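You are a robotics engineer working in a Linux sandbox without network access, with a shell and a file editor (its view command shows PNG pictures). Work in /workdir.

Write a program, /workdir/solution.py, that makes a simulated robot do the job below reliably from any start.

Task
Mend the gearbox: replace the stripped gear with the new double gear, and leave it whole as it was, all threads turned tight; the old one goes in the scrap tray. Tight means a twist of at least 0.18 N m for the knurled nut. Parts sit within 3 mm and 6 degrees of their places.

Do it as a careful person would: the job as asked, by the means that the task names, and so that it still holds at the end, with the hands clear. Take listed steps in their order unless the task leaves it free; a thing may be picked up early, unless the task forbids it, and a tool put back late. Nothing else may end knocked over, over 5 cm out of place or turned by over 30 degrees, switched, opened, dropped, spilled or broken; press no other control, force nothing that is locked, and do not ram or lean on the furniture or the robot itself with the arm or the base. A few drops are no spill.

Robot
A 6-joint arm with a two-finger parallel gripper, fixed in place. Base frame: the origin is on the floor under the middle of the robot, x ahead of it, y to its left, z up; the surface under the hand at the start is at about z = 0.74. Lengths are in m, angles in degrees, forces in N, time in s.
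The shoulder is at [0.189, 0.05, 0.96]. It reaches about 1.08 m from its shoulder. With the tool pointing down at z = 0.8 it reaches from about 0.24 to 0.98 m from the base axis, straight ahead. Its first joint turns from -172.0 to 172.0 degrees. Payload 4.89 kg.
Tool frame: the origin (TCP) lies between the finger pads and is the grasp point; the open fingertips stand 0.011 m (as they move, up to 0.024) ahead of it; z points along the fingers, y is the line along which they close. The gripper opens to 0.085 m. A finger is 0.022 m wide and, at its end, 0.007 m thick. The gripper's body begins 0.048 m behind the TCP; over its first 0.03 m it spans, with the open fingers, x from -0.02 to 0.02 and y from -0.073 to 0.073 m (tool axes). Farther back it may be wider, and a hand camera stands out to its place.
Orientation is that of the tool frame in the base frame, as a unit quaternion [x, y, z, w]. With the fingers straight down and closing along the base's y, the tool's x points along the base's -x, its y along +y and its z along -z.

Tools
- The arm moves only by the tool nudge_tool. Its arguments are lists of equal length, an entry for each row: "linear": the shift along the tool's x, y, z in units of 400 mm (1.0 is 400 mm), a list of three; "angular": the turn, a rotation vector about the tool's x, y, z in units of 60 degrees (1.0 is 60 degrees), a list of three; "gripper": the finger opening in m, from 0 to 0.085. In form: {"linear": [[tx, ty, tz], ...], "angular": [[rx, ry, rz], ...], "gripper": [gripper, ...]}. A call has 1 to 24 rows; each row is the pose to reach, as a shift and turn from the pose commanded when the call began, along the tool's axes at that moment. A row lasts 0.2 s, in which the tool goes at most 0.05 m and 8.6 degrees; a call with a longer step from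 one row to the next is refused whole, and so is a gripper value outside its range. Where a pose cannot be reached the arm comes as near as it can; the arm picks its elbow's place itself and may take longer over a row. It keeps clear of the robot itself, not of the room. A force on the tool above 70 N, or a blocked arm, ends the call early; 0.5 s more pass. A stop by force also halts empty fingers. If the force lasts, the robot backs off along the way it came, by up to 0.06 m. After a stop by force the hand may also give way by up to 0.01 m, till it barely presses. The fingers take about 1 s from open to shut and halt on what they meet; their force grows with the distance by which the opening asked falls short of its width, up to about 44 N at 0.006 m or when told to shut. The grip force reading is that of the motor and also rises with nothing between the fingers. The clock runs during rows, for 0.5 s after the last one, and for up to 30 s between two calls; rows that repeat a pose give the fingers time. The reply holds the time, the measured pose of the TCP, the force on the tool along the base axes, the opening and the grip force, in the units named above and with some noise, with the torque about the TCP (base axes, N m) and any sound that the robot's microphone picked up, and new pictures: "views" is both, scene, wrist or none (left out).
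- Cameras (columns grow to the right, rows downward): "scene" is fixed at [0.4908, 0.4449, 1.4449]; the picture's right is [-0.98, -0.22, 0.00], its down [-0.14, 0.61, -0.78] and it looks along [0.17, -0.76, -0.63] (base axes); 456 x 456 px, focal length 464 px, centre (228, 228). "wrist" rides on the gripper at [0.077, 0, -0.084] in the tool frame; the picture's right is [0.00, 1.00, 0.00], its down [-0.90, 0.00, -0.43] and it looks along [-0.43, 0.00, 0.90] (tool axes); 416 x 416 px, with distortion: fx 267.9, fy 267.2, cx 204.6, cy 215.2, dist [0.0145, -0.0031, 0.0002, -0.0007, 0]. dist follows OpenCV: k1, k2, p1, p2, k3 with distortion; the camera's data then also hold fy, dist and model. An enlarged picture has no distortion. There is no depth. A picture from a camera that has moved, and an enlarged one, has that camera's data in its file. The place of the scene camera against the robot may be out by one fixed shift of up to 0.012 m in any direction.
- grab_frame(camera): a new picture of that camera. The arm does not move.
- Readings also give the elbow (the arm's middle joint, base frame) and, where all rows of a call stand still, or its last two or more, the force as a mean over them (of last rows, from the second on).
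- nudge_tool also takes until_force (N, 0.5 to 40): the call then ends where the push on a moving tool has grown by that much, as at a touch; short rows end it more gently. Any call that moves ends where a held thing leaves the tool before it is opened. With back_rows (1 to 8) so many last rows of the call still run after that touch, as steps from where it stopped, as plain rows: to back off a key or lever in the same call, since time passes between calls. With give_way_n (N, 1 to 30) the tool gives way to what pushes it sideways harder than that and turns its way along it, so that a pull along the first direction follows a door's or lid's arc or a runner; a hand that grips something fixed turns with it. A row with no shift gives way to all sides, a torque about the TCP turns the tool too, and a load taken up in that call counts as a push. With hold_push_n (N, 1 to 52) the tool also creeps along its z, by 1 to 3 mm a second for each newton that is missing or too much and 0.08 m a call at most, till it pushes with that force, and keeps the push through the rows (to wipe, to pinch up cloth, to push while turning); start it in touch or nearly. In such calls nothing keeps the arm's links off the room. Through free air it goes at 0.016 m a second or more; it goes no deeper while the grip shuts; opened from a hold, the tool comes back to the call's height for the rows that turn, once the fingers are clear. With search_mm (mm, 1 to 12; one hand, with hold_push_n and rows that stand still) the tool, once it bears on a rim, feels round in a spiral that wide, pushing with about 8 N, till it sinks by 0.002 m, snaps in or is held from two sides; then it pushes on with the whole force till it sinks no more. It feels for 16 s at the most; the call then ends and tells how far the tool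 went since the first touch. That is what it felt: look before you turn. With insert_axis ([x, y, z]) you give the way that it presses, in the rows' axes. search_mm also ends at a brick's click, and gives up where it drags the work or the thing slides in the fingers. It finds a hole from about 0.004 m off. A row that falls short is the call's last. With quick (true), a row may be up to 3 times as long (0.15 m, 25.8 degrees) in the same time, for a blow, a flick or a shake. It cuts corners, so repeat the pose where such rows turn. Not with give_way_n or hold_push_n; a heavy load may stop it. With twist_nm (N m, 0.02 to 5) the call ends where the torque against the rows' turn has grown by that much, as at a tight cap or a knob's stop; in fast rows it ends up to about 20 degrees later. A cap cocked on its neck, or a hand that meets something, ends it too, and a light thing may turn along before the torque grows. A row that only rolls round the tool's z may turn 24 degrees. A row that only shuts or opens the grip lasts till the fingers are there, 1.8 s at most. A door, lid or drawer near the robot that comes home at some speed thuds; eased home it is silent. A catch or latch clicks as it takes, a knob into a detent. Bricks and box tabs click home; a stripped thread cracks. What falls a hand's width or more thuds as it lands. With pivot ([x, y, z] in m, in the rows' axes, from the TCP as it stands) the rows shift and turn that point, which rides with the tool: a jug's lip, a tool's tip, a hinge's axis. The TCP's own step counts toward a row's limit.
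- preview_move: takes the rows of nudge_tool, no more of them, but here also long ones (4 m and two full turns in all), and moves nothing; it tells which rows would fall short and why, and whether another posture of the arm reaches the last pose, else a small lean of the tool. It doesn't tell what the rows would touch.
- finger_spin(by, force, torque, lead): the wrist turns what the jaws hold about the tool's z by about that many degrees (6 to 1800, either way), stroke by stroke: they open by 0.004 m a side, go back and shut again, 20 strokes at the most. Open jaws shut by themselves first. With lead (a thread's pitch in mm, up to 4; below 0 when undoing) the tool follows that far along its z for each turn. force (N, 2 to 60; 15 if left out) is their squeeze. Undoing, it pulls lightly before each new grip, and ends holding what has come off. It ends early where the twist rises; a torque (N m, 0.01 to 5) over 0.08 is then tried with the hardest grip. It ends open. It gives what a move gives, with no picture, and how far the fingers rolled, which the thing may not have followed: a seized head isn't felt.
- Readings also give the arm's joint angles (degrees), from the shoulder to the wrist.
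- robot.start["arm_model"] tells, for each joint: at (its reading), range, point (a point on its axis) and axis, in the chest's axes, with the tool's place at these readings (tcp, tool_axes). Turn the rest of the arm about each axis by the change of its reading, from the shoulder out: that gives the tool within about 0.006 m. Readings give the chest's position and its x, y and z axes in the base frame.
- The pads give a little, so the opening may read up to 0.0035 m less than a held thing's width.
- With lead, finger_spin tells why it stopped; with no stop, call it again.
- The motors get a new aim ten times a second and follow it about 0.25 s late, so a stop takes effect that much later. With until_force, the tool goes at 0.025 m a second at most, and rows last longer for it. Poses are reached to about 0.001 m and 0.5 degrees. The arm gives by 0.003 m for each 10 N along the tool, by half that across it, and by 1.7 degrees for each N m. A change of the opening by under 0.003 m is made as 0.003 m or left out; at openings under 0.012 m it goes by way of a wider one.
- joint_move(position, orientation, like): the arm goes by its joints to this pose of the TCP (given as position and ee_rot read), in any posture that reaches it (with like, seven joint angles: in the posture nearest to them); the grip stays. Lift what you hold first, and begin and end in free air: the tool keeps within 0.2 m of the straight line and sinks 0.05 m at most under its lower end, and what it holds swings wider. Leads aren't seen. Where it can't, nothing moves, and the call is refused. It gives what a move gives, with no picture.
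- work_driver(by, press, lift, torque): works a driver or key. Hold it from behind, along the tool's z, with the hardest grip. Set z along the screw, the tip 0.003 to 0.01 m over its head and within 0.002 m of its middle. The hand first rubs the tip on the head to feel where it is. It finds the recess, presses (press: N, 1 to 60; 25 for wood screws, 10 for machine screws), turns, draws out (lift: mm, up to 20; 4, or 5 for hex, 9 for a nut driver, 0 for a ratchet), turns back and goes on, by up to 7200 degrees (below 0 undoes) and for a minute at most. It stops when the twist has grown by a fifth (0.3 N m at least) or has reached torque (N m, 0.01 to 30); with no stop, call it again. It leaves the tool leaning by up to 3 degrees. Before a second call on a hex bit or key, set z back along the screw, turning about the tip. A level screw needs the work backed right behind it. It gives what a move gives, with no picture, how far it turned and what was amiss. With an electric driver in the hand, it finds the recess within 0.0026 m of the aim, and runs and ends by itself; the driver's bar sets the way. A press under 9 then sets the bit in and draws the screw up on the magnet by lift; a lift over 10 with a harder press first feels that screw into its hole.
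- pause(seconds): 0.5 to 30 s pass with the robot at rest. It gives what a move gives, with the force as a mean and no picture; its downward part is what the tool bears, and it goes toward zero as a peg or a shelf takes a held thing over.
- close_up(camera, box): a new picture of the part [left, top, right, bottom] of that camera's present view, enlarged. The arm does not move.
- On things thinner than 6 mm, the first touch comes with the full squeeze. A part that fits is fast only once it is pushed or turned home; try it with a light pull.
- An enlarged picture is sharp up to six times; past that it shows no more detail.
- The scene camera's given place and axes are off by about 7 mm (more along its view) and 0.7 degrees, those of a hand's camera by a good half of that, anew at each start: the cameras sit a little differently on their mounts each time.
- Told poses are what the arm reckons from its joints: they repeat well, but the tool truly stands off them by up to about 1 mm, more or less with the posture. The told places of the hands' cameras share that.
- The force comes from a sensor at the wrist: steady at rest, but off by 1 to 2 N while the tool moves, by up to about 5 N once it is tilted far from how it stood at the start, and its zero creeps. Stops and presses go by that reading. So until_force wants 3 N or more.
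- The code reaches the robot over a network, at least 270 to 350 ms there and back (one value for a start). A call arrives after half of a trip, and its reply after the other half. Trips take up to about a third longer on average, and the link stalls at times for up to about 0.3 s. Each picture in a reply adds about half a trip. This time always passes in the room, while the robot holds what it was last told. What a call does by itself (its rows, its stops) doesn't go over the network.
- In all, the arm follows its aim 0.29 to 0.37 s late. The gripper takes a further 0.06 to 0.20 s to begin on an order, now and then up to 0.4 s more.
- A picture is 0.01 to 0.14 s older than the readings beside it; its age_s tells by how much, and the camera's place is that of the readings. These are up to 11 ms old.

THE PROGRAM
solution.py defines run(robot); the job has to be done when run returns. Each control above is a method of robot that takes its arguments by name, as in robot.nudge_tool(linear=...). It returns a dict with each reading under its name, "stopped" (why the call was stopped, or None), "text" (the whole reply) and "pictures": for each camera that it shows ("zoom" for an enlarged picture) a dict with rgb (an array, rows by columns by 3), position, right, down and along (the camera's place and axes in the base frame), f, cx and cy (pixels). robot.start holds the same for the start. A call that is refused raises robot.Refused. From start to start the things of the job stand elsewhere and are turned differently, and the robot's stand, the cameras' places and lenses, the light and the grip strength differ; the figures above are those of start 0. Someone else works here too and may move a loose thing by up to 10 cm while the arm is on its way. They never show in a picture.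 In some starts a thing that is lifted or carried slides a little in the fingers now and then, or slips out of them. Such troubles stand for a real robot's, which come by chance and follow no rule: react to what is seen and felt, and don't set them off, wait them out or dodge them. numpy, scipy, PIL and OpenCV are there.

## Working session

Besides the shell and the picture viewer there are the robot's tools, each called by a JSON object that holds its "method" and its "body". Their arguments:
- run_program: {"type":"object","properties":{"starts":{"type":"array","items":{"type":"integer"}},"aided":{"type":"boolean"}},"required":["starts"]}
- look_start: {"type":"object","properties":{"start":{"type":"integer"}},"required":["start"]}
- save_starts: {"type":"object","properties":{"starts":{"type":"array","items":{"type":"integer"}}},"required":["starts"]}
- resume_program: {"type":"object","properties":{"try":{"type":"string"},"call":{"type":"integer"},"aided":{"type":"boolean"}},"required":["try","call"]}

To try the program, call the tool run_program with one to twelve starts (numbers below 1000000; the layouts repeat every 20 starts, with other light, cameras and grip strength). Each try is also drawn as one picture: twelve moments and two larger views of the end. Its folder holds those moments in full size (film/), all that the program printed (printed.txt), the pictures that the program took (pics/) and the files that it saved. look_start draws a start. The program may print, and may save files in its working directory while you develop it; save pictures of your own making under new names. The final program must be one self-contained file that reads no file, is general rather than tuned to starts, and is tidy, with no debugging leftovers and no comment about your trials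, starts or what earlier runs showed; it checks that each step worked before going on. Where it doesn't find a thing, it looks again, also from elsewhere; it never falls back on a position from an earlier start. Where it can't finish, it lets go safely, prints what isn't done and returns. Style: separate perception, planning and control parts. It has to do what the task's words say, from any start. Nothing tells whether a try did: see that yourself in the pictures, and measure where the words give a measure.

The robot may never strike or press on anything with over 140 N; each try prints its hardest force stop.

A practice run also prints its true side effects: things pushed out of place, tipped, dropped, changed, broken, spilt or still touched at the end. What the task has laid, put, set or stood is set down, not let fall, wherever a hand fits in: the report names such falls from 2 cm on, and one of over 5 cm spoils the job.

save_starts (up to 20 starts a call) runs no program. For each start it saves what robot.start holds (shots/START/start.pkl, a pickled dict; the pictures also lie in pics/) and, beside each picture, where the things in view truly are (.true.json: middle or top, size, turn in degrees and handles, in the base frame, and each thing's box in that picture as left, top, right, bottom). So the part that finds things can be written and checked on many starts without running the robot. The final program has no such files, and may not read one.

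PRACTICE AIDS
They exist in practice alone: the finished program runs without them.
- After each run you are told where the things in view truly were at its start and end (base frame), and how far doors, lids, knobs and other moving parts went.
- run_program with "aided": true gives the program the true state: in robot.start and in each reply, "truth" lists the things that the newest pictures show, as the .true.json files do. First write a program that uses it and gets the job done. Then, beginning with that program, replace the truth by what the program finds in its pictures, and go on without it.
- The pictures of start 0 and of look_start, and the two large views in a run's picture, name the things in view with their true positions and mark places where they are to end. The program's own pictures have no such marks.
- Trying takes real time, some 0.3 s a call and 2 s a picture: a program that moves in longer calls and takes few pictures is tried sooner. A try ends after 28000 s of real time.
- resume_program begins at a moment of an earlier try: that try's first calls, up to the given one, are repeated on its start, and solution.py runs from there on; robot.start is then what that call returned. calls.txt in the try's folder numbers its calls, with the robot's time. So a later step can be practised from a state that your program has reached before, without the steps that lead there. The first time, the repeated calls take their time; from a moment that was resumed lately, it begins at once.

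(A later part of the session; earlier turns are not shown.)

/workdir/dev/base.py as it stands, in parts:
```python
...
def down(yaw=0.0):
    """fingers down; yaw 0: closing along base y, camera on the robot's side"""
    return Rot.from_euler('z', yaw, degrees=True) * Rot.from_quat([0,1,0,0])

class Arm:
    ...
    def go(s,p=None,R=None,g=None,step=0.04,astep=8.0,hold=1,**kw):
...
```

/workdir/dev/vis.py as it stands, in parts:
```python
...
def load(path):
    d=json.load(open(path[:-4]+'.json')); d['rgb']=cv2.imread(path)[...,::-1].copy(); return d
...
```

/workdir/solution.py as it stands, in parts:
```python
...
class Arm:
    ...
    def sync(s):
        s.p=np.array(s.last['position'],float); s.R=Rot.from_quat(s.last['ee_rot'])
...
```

View /workdir/dev/m.png

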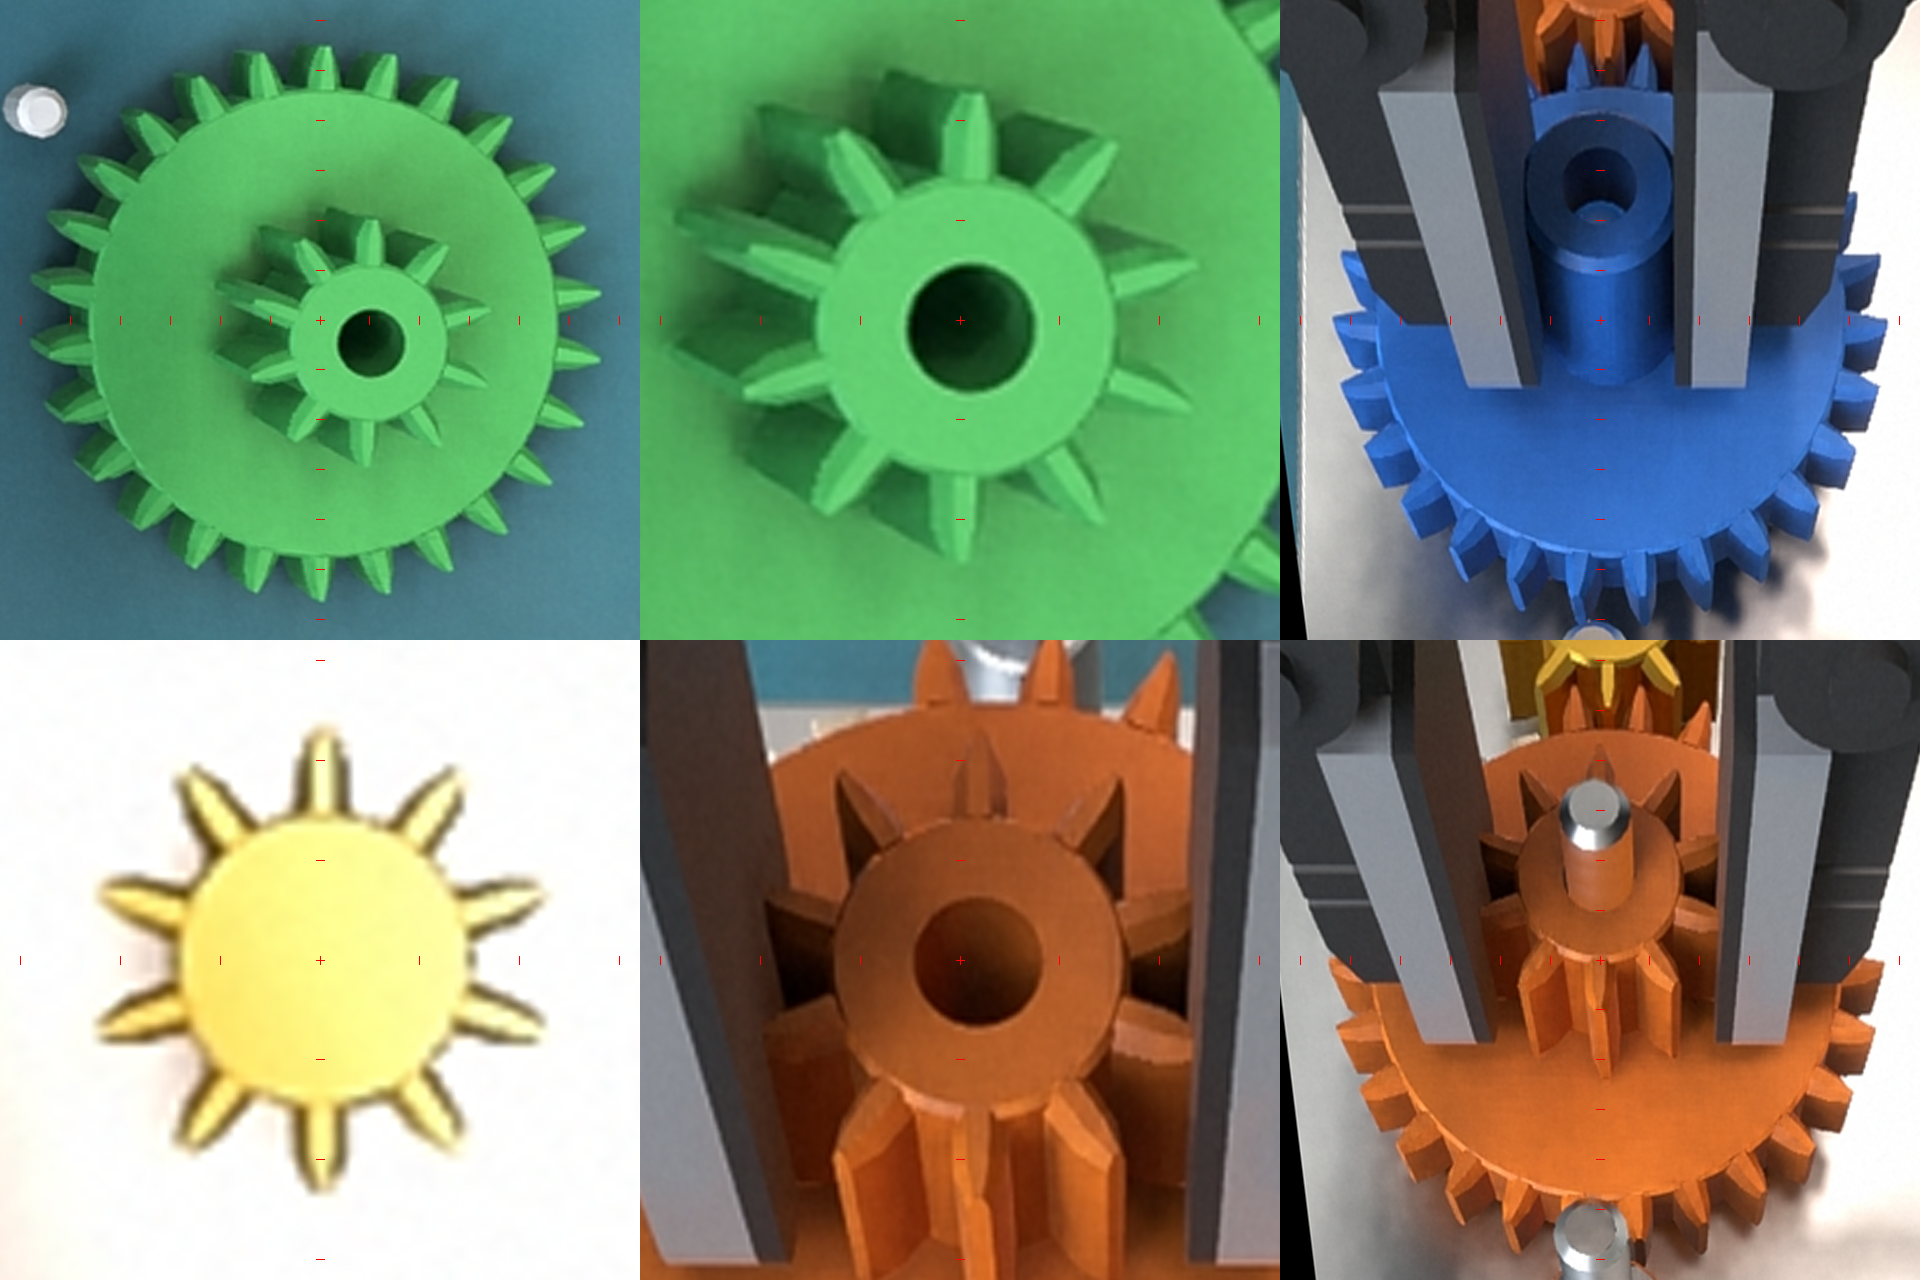

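```bash
cd /workdir
cat dev/base.py > solution.py; cat >> solution.py <<'E'

def short(r):
    return ' | '.join(l for l in r['text'].split('\n') if not l.startswith(('chest','elbow','joint','ee_rot','grasp','ft_f' if 'mean force' in r['text'] else 'zz')))[:330]
def run(robot):
    a=Arm(robot)
    c=np.array([0.6335,-0.499,0.0])
    def P(x,y,z): return c+[x,y,z]
    def truth(*names):
        r=robot.grab_frame(camera='scene'); print('     T',[(t['name'][:6],t.get('centre'),t.get('yaw',t.get('now')),t.get('tilt')) for t in r['truth'] if any(n in t['name'] for n in names)])
    c=np.array([0.635,-0.5,0.0])
    print(robot.preview_move(linear=[[0,0,0],[-1,0,0]],angular=[[0,0,0]]*2,gripper=[0.04]*2))
    a.go(P(0,0,0.93),down(0)); 
    r=robot.joint_move(position=list(P(0,0,0.90)),orientation=list(down(90).as_quat()),like=a.last['joint angles']); print(r['text']); a.p=P(0,0,0.9); a.R=down(90)
    for ax in range(3):
        for d in [0.2]*12+[-0.2]*12:
            t=a.p.copy(); t[ax]+=d/1000; r=a.go(t,hold=0)
            print(*np.round((np.array(r['position'])-P(0,0,.9))*1000,1),end='; ')
        print()
    # orange gear back from the tray
    a.go(P(0.026,0.2045,0.9),g=0.04); a.go(P(0.026,0.2045,0.7885),hold=2); print(short(a.go(g=0,hold=5)))
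    a.go(P(0.026,0.2045,0.87))
    for dx,dy,dyaw in [(0,0,0),(0.001,0,0),(0,0.002,0),(0,0,6.9)]:
        print('--',dx,dy,dyaw)
        a.go(P(dx,0.004+dy,0.87),down(90+dyaw)); print(short(a.go(P(dx,0.004+dy,0.853),hold=2)))
        r=a.go(P(dx,0.004+dy,0.817),step=0.002,until_force=6); print(short(r)); truth('stripped','pinion','frame')
        print(short(robot.pause(seconds=.5)))
        a.go(a.p+[0,0,0.035],step=0.004)
E
```

```text
(no output)
```

{"method": "resume_program", "body": {"try": "005_start2", "call": 114, "aided": true}}

```text
start 2: the program ran to its end; ended at 701 s after 103 calls; force stops 0; side effects: gear worn is still touched; picture: runs/007_start2/film.png
truly, at the start (base frame, m): double gear middle [0.683, -0.711, 0.76], turned -56.0 degrees; output gear middle [0.635, -0.533, 0.811], turned -90.0 degrees; bearing bridge middle [0.635, -0.5, 0.814], turned -90.0 degrees; knurled nut middle [0.635, -0.427, 0.825], turned -90.0 degrees; knurled nut middle [0.635, -0.573, 0.825], turned -90.0 degrees; stripped gear middle [0.635, -0.496, 0.798], turned -90.0 degrees; scrap tray top [0.66, -0.295, 0.754], turned -90.0 degrees; scrap tray middle [0.66, -0.295, 0.763], turned -90.0 degrees; motor pinion middle [0.635, -0.46, 0.791], turned to 0.0 degrees (shut 0.0, open 360.0); gearbox frame middle [0.635, -0.5, 0.788], turned -90.0 degrees; gearbox project board middle [0.645, -0.5, 0.749], turned -90.0 degrees; control knob middle [0.741, 0.037, 0.752], turned -90.0 degrees; fuse middle [0.795, 0.028, 0.753], turned -90.0 degrees; gearbox leaflet middle [0.957, -0.22, 0.873], turned -89.0 degrees
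truly, at the end (base frame, m): double gear middle [0.683, -0.711, 0.76], turned -56.0 degrees; output gear middle [0.725, -0.5, 0.763], turned -90.0 degrees; bearing bridge middle [0.525, -0.499, 0.763], turned -90.0 degrees; knurled nut middle [0.726, -0.428, 0.757], turned -90.0 degrees; knurled nut middle [0.726, -0.572, 0.757], turned -89.0 degrees; stripped gear middle [0.636, -0.495, 0.858], turned -83.0 degrees; scrap tray top [0.66, -0.295, 0.754], turned -90.0 degrees; motor pinion middle [0.635, -0.46, 0.791], turned to 0.0 degrees (shut 0.0, open 360.0); gearbox frame middle [0.635, -0.5, 0.788], turned -90.0 degrees; gearbox project board middle [0.645, -0.5, 0.749], turned -90.0 degrees; scrap tray middle [0.66, -0.295, 0.763], turned -90.0 degrees; hand towel middle [0.927, -0.592, 0.757], its own corners [[0.989, -0.569, 0.743], [1.02, -0.714, 0.744], [0.956, -0.597, 0.774], [0.885, -0.446, 0.743]], 39% lying open; gearbox leaflet middle [0.957, -0.22, 0.873], turned -89.0 degrees
truly, parts that move: motor pinion turns from 0 (shut) to 360 (open) degrees: 0 at the start, 0 to 0 on the way, 0 at the end
0.0229 | stopped in row 19: the force on the tool changed by as much as was asked; the commanded pose now lies on the row's line, as far along as the tool got
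     T [('stripp', [0.635, -0.496, 0.798], -90.0, 0), ('gearbo', [0.635, -0.5, 0.788], -90.0, 0), ('motor ', [0.635, -0.46, 0.791], 0.0, None)]
t: 667.9 | position: [0.6349, -0.4961, 0.8225] | mean force: [0.34, -0.17, 0.03] | torque: [0.02, 0.04, 0.05] | opening: 0.0229
-- 0.001 0 0
t: 673.8 | position: [0.6361, -0.4957, 0.853] | mean force: [0.39, -0.27, -0.55] | torque: [0.04, 0.04, 0.05] | opening: 0.0229
t: 675.8 | position: [0.6352, -0.4957, 0.8488] | ft_force: [0.1, 0.7, -0.8] | torque: [-0.12, 0.04, 0.02] | opening: 0.0229 | stopped in row 6: the force on the tool changed by as much as was asked; the commanded pose now lies on the row's line, as far along as the tool got
     T [('stripp', [0.635, -0.496, 0.824], -90.0, 0), ('motor ', [0.635, -0.46, 0.791], 0.0, None), ('gearbo', [0.635, -0.5, 0.788], -90.0, 0)]
t: 677.7 | position: [0.6356, -0.4962, 0.8493] | mean force: [-1.37, 1.4, 0.01] | torque: [-0.13, 0.07, 0.03] | opening: 0.0229
-- 0 0.002 0
t: 683.7 | position: [0.6356, -0.4946, 0.8532] | mean force: [0.77, 0.25, -0.28] | torque: [-0.08, 0.07, 0.03] | opening: 0.0229
t: 685.7 | position: [0.6355, -0.4953, 0.8487] | ft_force: [-1.0, -2.0, -0.9] | torque: [-0.15, 0.11, 0.03] | opening: 0.0229 | stopped in row 6: the force on the tool changed by as much as was asked; the commanded pose now lies on the row's line, as far along as the tool got
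     T [('stripp', [0.635, -0.496, 0.824], -90.0, 1), ('motor ', [0.635, -0.46, 0.791], 0.0, None), ('gearbo', [0.635, -0.5, 0.788], -90.0, 0)]
t: 687.6 | position: [0.6354, -0.4954, 0.8487] | mean force: [-1.14, -2.2, -0.82] | torque: [-0.13, 0.11, 0.01] | opening: 0.0229
-- 0 0 6.9
t: 693.6 | position: [0.6354, -0.495, 0.8531] | mean force: [0.5, 0.23, -0.64] | torque: [-0.05, 0.03, 0.05] | opening: 0.0229
t: 695.5 | position: [0.6349, -0.4958, 0.8487] | ft_force: [-0.2, -0.4, -1.0] | torque: [-0.05, 0.06, 0.02] | opening: 0.0229 | stopped in row 5: the force on the tool changed by as much as was asked; the commanded pose now lies on the row's line, as far along as the tool got
     T [('stripp', [0.635, -0.496, 0.824], -83.0, 0), ('motor ', [0.635, -0.46, 0.791], 0.0, None), ('gearbo', [0.635, -0.5, 0.788], -90.0, 0)]
t: 697.5 | position: [0.635, -0.4957, 0.8487] | mean force: [-0.85, -1.4, -0.93] | torque: [-0.09, 0.12, 0.03] | opening: 0.0229
```

```bash
cd /workdir; head -20 runs/007_start2/printed.txt | cut -c1-500
```

```text
{'stopped': None, 'text': 'would fall short: row 2 (row 2: joint 3 at its end (1 is at the shoulder); short by 0.077 m and 0.0 degrees; no clear posture reaches the last pose from here)', 'would fall short': 'row 2 (row 2: joint 3 at its end (1 is at the shoulder); short by 0.077 m and 0.0 degrees; no clear posture reaches the last pose from here)', 'truth': [{'name': 'double gear', 'centre': [0.683, -0.711, 0.76], 'size': [0.055, 0.056, 0.02], 'yaw': -56.0, 'tilt': 0, 'foot_top_z': [0.75, 0.77]
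t: 562.6
position: [0.6348, -0.5005, 0.9]
ee_rot: [-0.706, 0.708, 0.001, -0.001]
ft_force: [0.2, 0.1, -0.4]
torque: [-0.03, 0.02, 0.03]
opening: 0.0851
grasp_force: 0.0
joint angles: [-51.1, 41.7, 0.0, 68.5, 110.1, 90.1, -141.1]
elbow: [0.243, -0.216, 1.2771]
chest position: [-0.0, 0.0001, 0.9599]
chest axes: [[1.0, 0.0, 0.0], [0.0, 1.0, 0.0], [0.0, 0.0, 1.0]]
-0.2 -0.4 0.0; 0.4 0.4 0.0; 0.3 0.4 0.0; 0.3 0.4 0.0; 1.5 0.1 0.0; 1.5 0.0 0.0; 1.5 0.0 0.0; 1.5 0.0 0.0; 1.5 0.0 0.0; 1.5 0.0 0.0; 2.4 0.3 0.0; 2.3 0.2 0.1; 2.3 0.2 0.0; 2.3 0.2 0.0; 2.3 0.2 0.0; 0.9 -0.1 0.1; 0.9 0.0 0.0; 0.9 0.0 0.0; 0.9 0.0 0.1; 0.9 0.0 0.0; 0.9 0.0 0.0; 0.9 0.0 0.0; 0.2 0.4 0.2; 0.2 0.5 0.1; 
0.2 0.5 0.2; 0.2 0.5 0.1; 0.2 0.5 0.1; 0.2 0.5 0.2; 0.2 0.5 0.2; -0.2 1.7 -0.1; -0.2 1.7 -0.1; -0.2 1.7 0.0; -0.2 1.7 -0.1; -0.2 1.7 -0.1; -0.2 1.7 0.0; 0.6 2.5 -0.1; 0.5 2.4 0.0; -0.4 1.6 0.2; -0.4 1.6 0.2; -0.4 1.6 0.2; -0.4 1.6 0.2; -0.4 1.6 0.2; -0.4 1.6 0.2; 0.2 0.2 0.1; 0.3 0.2 0.1; 0.3 0.2 0.1; 0.2 0.2 0.1; 0.2 0.2 0.1; 
0.3 0.2 0.1; 0.2 0.2 0.1; 0.3 0.2 0.1; 0.2 0.2 0.9; 0.2 0.2 0.9; 0.2 0.2 0.9; 0.3 0.2 0.9; 0.2 0.2 0.9; 0.0 0.3 1.9; 0.0 0.3 1.9; 0.0 0.3 1.9; 0.0 0.3 1.9; 0.0 0.3 1.9; 0.0 0.3 1.9; 0.0 0.3 1.9; 0.0 0.3 1.9; 0.3 0.3 1.2; 0.2 0.4 1.2; 0.2 0.4 1.2; 0.2 0.4 1.2; 0.2 0.4 1.2; 0.0 0.2 -0.2; 0.0 0.3 -0.2; 0.0 0.3 -0.2; 
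t: 655.3 | position: [0.6605, -0.2951, 0.789] | mean force: [0.22, 0.61, 0.58] | torque: [-0.1, 0.01, 0.06] | opening: 0.0229
-- 0 0 0
t: 661.2 | position: [0.6348, -0.4965, 0.8529] | mean force: [0.29, -0.11, -0.93] | torque: [-0.04, 0.03, 0.05] | opening: 0.0229
t: 665.9 | position: [0.6349, -0.4961, 0.8225] | ft_force: [0.5, -0.2, 0.2] | torque: [-0.01, 0.03, 0.04] | opening: 0.0229 | stopped in row 19: the force on the tool changed by as much as was asked; the commanded pose now lies on the row's line, as far along as the tool got
     T [('stripp', [0.635, -0.496, 0.798], -90.0, 0), ('gearbo', [0.635, -0.5, 0.788], -90.0, 0), ('motor ', [0.635, -0.46, 0.791], 0.0, None)]
```

```bash
cd /workdir; python3 - <<'E'
s=open('solution.py').read()
i=s.index("    print(robot.preview_move"); 
s=s[:i]+'''    a.go(P(0,0,0.93),down(0)); 
    r=robot.joint_move(position=list(P(0,0,0.90)),orientation=list(down(90).as_quat()),like=a.last['joint angles']); a.p=P(0,0,0.9); a.R=down(90)
    a.go(P(0.026,0.2045,0.9),g=0.04); a.go(P(0.026,0.2045,0.7885),hold=2); print(short(a.go(g=0,hold=5)))
    a.go(P(0.026,0.2045,0.87))
    def back():
        a.sync(); a.go(a.p+[0,0,0.856-a.p[2]],step=0.004); a.go(a.p+[0,0,0.015])
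        robot.joint_move(position=list(P(0,0.004,0.875)),orientation=list(down(90).as_quat()),like=a.last['joint angles']); a.p=P(0,0.004,0.875); a.R=down(90)
    for mode,dx,dy,dyaw in [('give',0.001,0,0),('give',0,0.0015,6.9),('search',0.001,0,0),('search',0,0.0025,6.9),('holdgive',0.001,0.0005,6.9),('give',0.0025,0,0)]:
        print('--',mode,dx,dy,dyaw)
        a.go(P(dx,0.004+dy,0.87),down(90+dyaw)); print(short(a.go(P(dx,0.004+dy,0.853),hold=2)))
        if mode=='give':
            for k in range(3):
                r=a.go(P(dx,0.004+dy,0.817) if k==0 else a.p*[1,1,0]+[0,0,.817],step=0.002,until_force=8,give_way_n=2); print(short(r))
                if r['position'][2]<0.8235: break
        elif mode=='search':
            r=a.go(hold=3,hold_push_n=8,search_mm=4); print(short(r))
        else:
            r=a.go(hold=20,hold_push_n=6,give_way_n=2); print(short(r))
        truth('stripped','pinion','frame')
        a.last=robot.pause(seconds=.5); print(short(a.last))
        back()
'''
open('solution.py','w').write(s)
E
```

```text
(no output)
```

{"method": "resume_program", "body": {"try": "005_start2", "call": 114, "aided": true}}

```text
start 2: the program ran to its end; ended at 666 s after 58 calls; force stops 0; side effects: gear worn is still touched; picture: runs/008_start2/film.png
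truly, at the start (base frame, m): double gear middle [0.683, -0.711, 0.76], turned -56.0 degrees; output gear middle [0.635, -0.533, 0.811], turned -90.0 degrees; bearing bridge middle [0.635, -0.5, 0.814], turned -90.0 degrees; knurled nut middle [0.635, -0.427, 0.825], turned -90.0 degrees; knurled nut middle [0.635, -0.573, 0.825], turned -90.0 degrees; stripped gear middle [0.635, -0.496, 0.798], turned -90.0 degrees; scrap tray top [0.66, -0.295, 0.754], turned -90.0 degrees; scrap tray middle [0.66, -0.295, 0.763], turned -90.0 degrees; motor pinion middle [0.635, -0.46, 0.791], turned to 0.0 degrees (shut 0.0, open 360.0); gearbox frame middle [0.635, -0.5, 0.788], turned -90.0 degrees; gearbox project board middle [0.645, -0.5, 0.749], turned -90.0 degrees; control knob middle [0.741, 0.037, 0.752], turned -90.0 degrees; fuse middle [0.795, 0.028, 0.753], turned -90.0 degrees; gearbox leaflet middle [0.957, -0.22, 0.873], turned -89.0 degrees
truly, at the end (base frame, m): double gear middle [0.683, -0.711, 0.76], turned -56.0 degrees; output gear middle [0.725, -0.5, 0.763], turned -90.0 degrees; bearing bridge middle [0.525, -0.499, 0.763], turned -90.0 degrees; knurled nut middle [0.726, -0.428, 0.757], turned -90.0 degrees; knurled nut middle [0.726, -0.572, 0.757], turned -89.0 degrees; stripped gear middle [0.635, -0.496, 0.851], turned -90.0 degrees; scrap tray top [0.66, -0.295, 0.754], turned -90.0 degrees; motor pinion middle [0.635, -0.46, 0.791], turned to -0.1 degrees (shut 0.0, open 360.0); gearbox frame middle [0.635, -0.5, 0.788], turned -90.0 degrees; gearbox project board middle [0.645, -0.5, 0.749], turned -90.0 degrees; scrap tray middle [0.66, -0.295, 0.763], turned -90.0 degrees; hand towel middle [0.927, -0.592, 0.757], its own corners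 [[0.989, -0.569, 0.743], [1.02, -0.714, 0.744], [0.956, -0.597, 0.774], [0.885, -0.446, 0.743]], 39% lying open; gearbox leaflet middle [0.957, -0.22, 0.873], turned -89.0 degrees
truly, parts that move: motor pinion turns from 0 (shut) to 360 (open) degrees: 0 at the start, -0.1 to 0.1 on the way, -0.1 at the end
: [0.6353, -0.4937, 0.8533] | mean force: [0.15, 0.07, -0.53] | torque: [-0.02, 0.01, 0.05] | opening: 0.0229
t: 629.5 | position: [0.635, -0.4962, 0.8305] | mean force: [-0.74, 0.1, 5.07] | torque: [-0.11, -0.01, 0.03] | opening: 0.0229 | the tool went since the first touch: [-0.0002, -0.0025, -0.0204] | stopped in row 4: it sank and bears again, or is held from two sides; the commanded pose is now the measured one
     T [('stripp', [0.635, -0.496, 0.806], -83.0, 3), ('motor ', [0.635, -0.46, 0.791], -0.0, None), ('gearbo', [0.635, -0.5, 0.788], -90.0, 0)]
t: 631.4 | position: [0.635, -0.4961, 0.8306] | mean force: [-0.57, 0.63, 0.14] | torque: [-0.17, 0.01, 0.05] | opening: 0.0229
-- holdgive 0.001 0.0005 6.9
t: 639.6 | position: [0.6358, -0.4956, 0.8535] | mean force: [0.3, 0.47, -0.64] | torque: [-0.12, 0.02, 0.05] | opening: 0.0229
t: 644.8 | position: [0.6352, -0.4964, 0.8322] | mean force: [-0.76, 0.4, 2.84] | torque: [-0.12, 0.07, 0.05] | opening: 0.0229
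     T [('stripp', [0.635, -0.496, 0.807], -83.0, 3), ('motor ', [0.635, -0.46, 0.791], -0.1, None), ('gearbo', [0.635, -0.5, 0.788], -90.0, 0)]
t: 646.7 | position: [0.6351, -0.4966, 0.8315] | mean force: [-0.66, 1.18, 4.55] | torque: [-0.1, 0.08, 0.05] | opening: 0.0229
-- give 0.0025 0 0
t: 655.0 | position: [0.6378, -0.4957, 0.8528] | mean force: [0.11, 0.17, -1.16] | torque: [-0.03, -0.03, 0.06] | opening: 0.0229
t: 656.8 | position: [0.6378, -0.4958, 0.851] | ft_force: [-0.1, 0.0, 0.2] | torque: [-0.06, -0.04, 0.05] | opening: 0.0229 | stopped in row 5: the force on the tool changed by as much as was asked; the commanded pose now lies on the row's line, as far along as the tool got
t: 658.4 | position: [0.6378, -0.4959, 0.851] | ft_force: [-0.1, 0.0, 0.6] | torque: [-0.06, -0.04, 0.06] | opening: 0.0229 | stopped in row 4: the force on the tool changed by as much as was asked; the commanded pose now lies on the row's line, as far along as the tool got
t: 660.0 | position: [0.6378, -0.4959, 0.851] | ft_force: [-0.1, 0.1, 0.5] | torque: [-0.08, -0.07, 0.05] | opening: 0.0229 | stopped in row 4: the force on the tool changed by as much as was asked; the commanded pose now lies on the row's line, as far along as the tool got
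     T [('stripp', [0.638, -0.496, 0.826], -90.0, 3), ('motor ', [0.635, -0.46, 0.791], -0.1, None), ('gearbo', [0.635, -0.5, 0.788], -90.0, 0)]
t: 661.9 | position: [0.6378, -0.4958, 0.851] | mean force: [-0.33, 0.14, -0.02] | torque: [-0.05, -0.06, 0.04] | opening: 0.0229
```

```bash
cd /workdir; sed 's/the force on the tool changed.*/FORCE/' runs/008_start2/printed.txt | cut -c1-330 | head -22
```

```text
t: 569.3 | position: [0.661, -0.2956, 0.7888] | mean force: [0.14, 0.55, -0.03] | torque: [-0.08, 0.04, 0.04] | opening: 0.0229
-- give 0.001 0 0
t: 575.1 | position: [0.6358, -0.4957, 0.8531] | mean force: [0.18, 0.45, -0.97] | torque: [-0.07, -0.01, 0.04] | opening: 0.0229
t: 579.8 | position: [0.6349, -0.4961, 0.8228] | ft_force: [-0.4, 0.3, 0.8] | torque: [-0.09, -0.08, 0.03] | opening: 0.0229 | stopped in row 20: FORCE
     T [('stripp', [0.635, -0.496, 0.798], -90.0, 0), ('gearbo', [0.635, -0.5, 0.788], -90.0, 0), ('motor ', [0.635, -0.46, 0.791], 0.0, None)]
t: 581.7 | position: [0.6349, -0.4961, 0.8228] | mean force: [-0.29, 0.44, 0.27] | torque: [-0.07, -0.05, 0.05] | opening: 0.0229
-- give 0 0.0015 6.9
t: 590.3 | position: [0.6348, -0.4949, 0.8535] | mean force: [-0.19, 0.63, -0.74] | torque: [-0.13, -0.04, 0.05] | opening: 0.0229
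t: 594.2 | position: [0.635, -0.4964, 0.8305] | ft_force: [-0.7, 0.3, 1.1] | torque: [-0.06, -0.11, 0.02] | opening: 0.0229 | stopped in row 16: FORCE
t: 595.8 | position: [0.635, -0.4965, 0.8305] | ft_force: [-0.6, 0.0, 0.7] | torque: [-0.03, -0.12, 0.02] | opening: 0.0229 | stopped in row 4: FORCE
t: 597.4 | position: [0.635, -0.4965, 0.8305] | ft_force: [-0.4, 0.0, 1.1] | torque: [-0.02, -0.11, 0.04] | opening: 0.0229 | stopped in row 4: FORCE
     T [('stripp', [0.635, -0.496, 0.806], -83.0, 3), ('motor ', [0.635, -0.46, 0.791], 0.1, None), ('gearbo', [0.635, -0.5, 0.788], -90.0, 0)]
t: 599.2 | position: [0.6349, -0.4964, 0.8306] | mean force: [-0.65, 0.41, 0.53] | torque: [-0.08, -0.1, 0.03] | opening: 0.0229
-- search 0.001 0 0
t: 607.5 | position: [0.6362, -0.4958, 0.8529] | mean force: [-0.15, -0.26, -0.22] | torque: [0.03, -0.06, 0.05] | opening: 0.0229
t: 613.0 | position: [0.6349, -0.4958, 0.8228] | mean force: [-2.18, -0.45, 2.84] | torque: [-0.09, -0.01, 0.06] | opening: 0.0229 | the tool went since the first touch: [-0.0001, 0.0005, -0.0061] | stopped in row 4: it sank and bears again, or is held from two sides; the commanded pose is now the measured one
     T [('stripp', [0.635, -0.496, 0.798], -90.0, 1), ('gearbo', [0.635, -0.5, 0.788], -90.0, 0), ('motor ', [0.635, -0.46, 0.791], 0.1, None)]
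t: 614.9 | position: [0.6349, -0.4959, 0.8228] | mean force: [-0.18, 0.62, 0.03] | torque: [-0.08, -0.04, 0.06] | opening: 0.0229
-- search 0 0.0025 6.9
t: 623.5 | position: [0.6353, -0.4937, 0.8533] | mean force: [0.15, 0.07, -0.53] | torque: [-0.02, 0.01, 0.05] | opening: 0.0229
t: 629.5 | position: [0.635, -0.4962, 0.8305] | mean force: [-0.74, 0.1, 5.07] | torque: [-0.11, -0.01, 0.03] | opening: 0.0229 | the tool went since the first touch: [-0.0002, -0.0025, -0.0204] | stopped in row 4: it sank and bears again, or is held from two sides; the commanded pose is now the measured one
     T [('stripp', [0.635, -0.496, 0.806], -83.0, 3), ('motor ', [0.635, -0.46, 0.791], -0.0, None), ('gearbo', [0.635, -0.5, 0.788], -90.0, 0)]
```

```bash
cd /workdir
cat > dev/col.py <<'E'
import pickle, json, numpy as np, cv2
np.set_printoptions(precision=2,suppress=True,linewidth=200)
for s in range(20):
  d=pickle.load(open(f'shots/{s}/start.pkl','rb')); out=f'{s:2d}'
  for c in ('scene','wrist'):
    rgb=d['pictures'][c]['rgb']; h=cv2.cvtColor(rgb.astype(np.float32)/255,cv2.COLOR_RGB2HSV); H,S,V=h[...,0],h[...,1],h[...,2]
    H=np.where(H>330,H-360,H)
    for nm,lo,hi,sm in [('teal',160,208,.3),('blue',209,245,.55),('grn',90,155,.5),('or',12,34,.62),('red',-20,11,.5)]:
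        m=(H>lo)&(H<hi)&(S>sm)&(V>.2)
        if nm=='teal': out+=' | teal '+' '.join('%3.0f'%v for v in np.percentile(H[m],[3,50,97]))+' s%.2f v%.2f'%(np.median(S[m]),np.median(V[m]))
        else: out+=f' {nm} '+('%3.0f/%.2f'%(np.median(H[m]),np.median(S[m])) if m.sum()>15 else '        ')
  print(out)
E
python3 dev/col.py
```

```text
 0 | teal 195 197 199 s0.55 v0.53 blue 217/0.65 grn 137/0.54 or  22/0.66 red   1/0.62 | teal 192 194 196 s0.51 v0.63 blue 214/0.64 grn 135/0.54 or  24/0.70 red   2/0.62
 1 | teal 191 194 195 s0.53 v0.48 blue 216/0.61 grn 141/0.54 or  25/0.72 red   3/0.67 | teal 193 195 198 s0.51 v0.58 blue 217/0.67 grn 141/0.53 or  23/0.73 red   2/0.66
 2 | teal 192 195 199 s0.54 v0.47 blue 218/0.67 grn 141/0.55 or  23/0.75 red   2/0.68 | teal 188 192 195 s0.47 v0.61 blue 217/0.57 grn          or  22/0.74 red   4/0.62
 3 | teal 195 197 200 s0.57 v0.47 blue 218/0.68 grn 146/0.52 or  23/0.77 red   2/0.71 | teal 191 197 198 s0.53 v0.56 blue 218/0.62 grn 154/0.59 or          red   2/0.66
 4 | teal 195 197 199 s0.53 v0.53 blue 218/0.64 grn 134/0.54 or  21/0.71 red   1/0.66 | teal 193 196 200 s0.53 v0.60 blue 216/0.69 grn 138/0.56 or  24/0.72 red         
 5 | teal 192 197 199 s0.55 v0.53 blue 216/0.64 grn 146/0.52 or  21/0.70 red   1/0.62 | teal 197 199 202 s0.58 v0.51 blue 217/0.72 grn 151/0.53 or  25/0.74 red   0/0.64
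 6 | teal 191 194 196 s0.51 v0.49 blue 216/0.65 grn 133/0.54 or  22/0.68 red   2/0.66 | teal 191 194 197 s0.51 v0.59 blue 216/0.73 grn 134/0.58 or  24/0.74 red   3/0.69
 7 | teal 190 197 199 s0.55 v0.54 blue 217/0.65 grn 144/0.52 or  22/0.70 red   1/0.63 | teal 193 196 198 s0.55 v0.56 blue 217/0.62 grn 145/0.52 or          red   1/0.54
 8 | teal 191 193 194 s0.52 v0.42 blue 216/0.67 grn 140/0.59 or  23/0.80 red   3/0.73 | teal 191 193 196 s0.53 v0.55 blue 216/0.73 grn 134/0.61 or  25/0.75 red   3/0.72
 9 | teal 186 190 202 s0.49 v0.49 blue 215/0.63 grn 150/0.59 or  22/0.73 red   4/0.67 | teal 188 190 192 s0.50 v0.46 blue 215/0.64 grn 128/0.53 or  23/0.72 red   4/0.54
10 | teal 191 196 200 s0.50 v0.37 blue 219/0.65 grn 130/0.56 or  21/0.79 red   2/0.72 | teal 196 198 200 s0.56 v0.42 blue 217/0.71 grn 145/0.52 or  24/0.74 red   1/0.63
11 | teal 194 196 198 s0.55 v0.52 blue 218/0.66 grn 143/0.57 or  23/0.76 red   2/0.70 | teal 192 195 199 s0.54 v0.60 blue 216/0.71 grn 137/0.59 or  24/0.71 red   2/0.68
12 | teal 195 197 199 s0.56 v0.55 blue 218/0.66 grn 138/0.57 or  23/0.76 red   2/0.69 | teal 194 196 198 s0.54 v0.70 blue 216/0.66 grn 137/0.56 or  23/0.67 red   2/0.59
13 | teal 192 196 199 s0.50 v0.55 blue 219/0.63 grn 151/0.59 or  22/0.74 red   3/0.69 | teal 189 193 199 s0.49 v0.57 blue 216/0.66 grn 133/0.56 or  23/0.73 red   3/0.70
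14 | teal 193 197 205 s0.53 v0.49 blue 218/0.64 grn 135/0.55 or  21/0.71 red   1/0.64 | teal 194 197 199 s0.55 v0.56 blue 216/0.67 grn 138/0.57 or  24/0.72 red   2/0.69
15 | teal 188 191 194 s0.49 v0.47 blue 216/0.64 grn 149/0.59 or  22/0.74 red   3/0.66 | teal 161 197 198 s0.55 v0.53 blue 218/0.72 grn 142/0.67 or          red  -2/0.63
16 | teal 193 195 197 s0.55 v0.45 blue 217/0.66 grn 143/0.52 or  23/0.73 red   2/0.66 | teal 167 197 198 s0.58 v0.47 blue 217/0.63 grn 146/0.53 or          red   1/0.61
17 | teal 193 196 202 s0.55 v0.52 blue 216/0.67 grn 144/0.53 or  23/0.73 red   2/0.67 | teal 192 195 198 s0.54 v0.68 blue 216/0.66 grn 140/0.56 or  24/0.72 red   2/0.63
18 | teal 166 198 205 s0.57 v0.58 blue 217/0.66 grn 149/0.52 or  21/0.69 red   0/0.61 | teal 197 199 203 s0.58 v0.75 blue 218/0.73 grn 142/0.60 or  25/0.68 red         
19 | teal 170 200 206 s0.61 v0.55 blue 217/0.67 grn 153/0.55 or  24/0.69 red  -1/0.62 | teal 194 196 198 s0.56 v0.56 blue 216/0.69 grn 146/0.53 or  23/0.70 red   1/0.61
```

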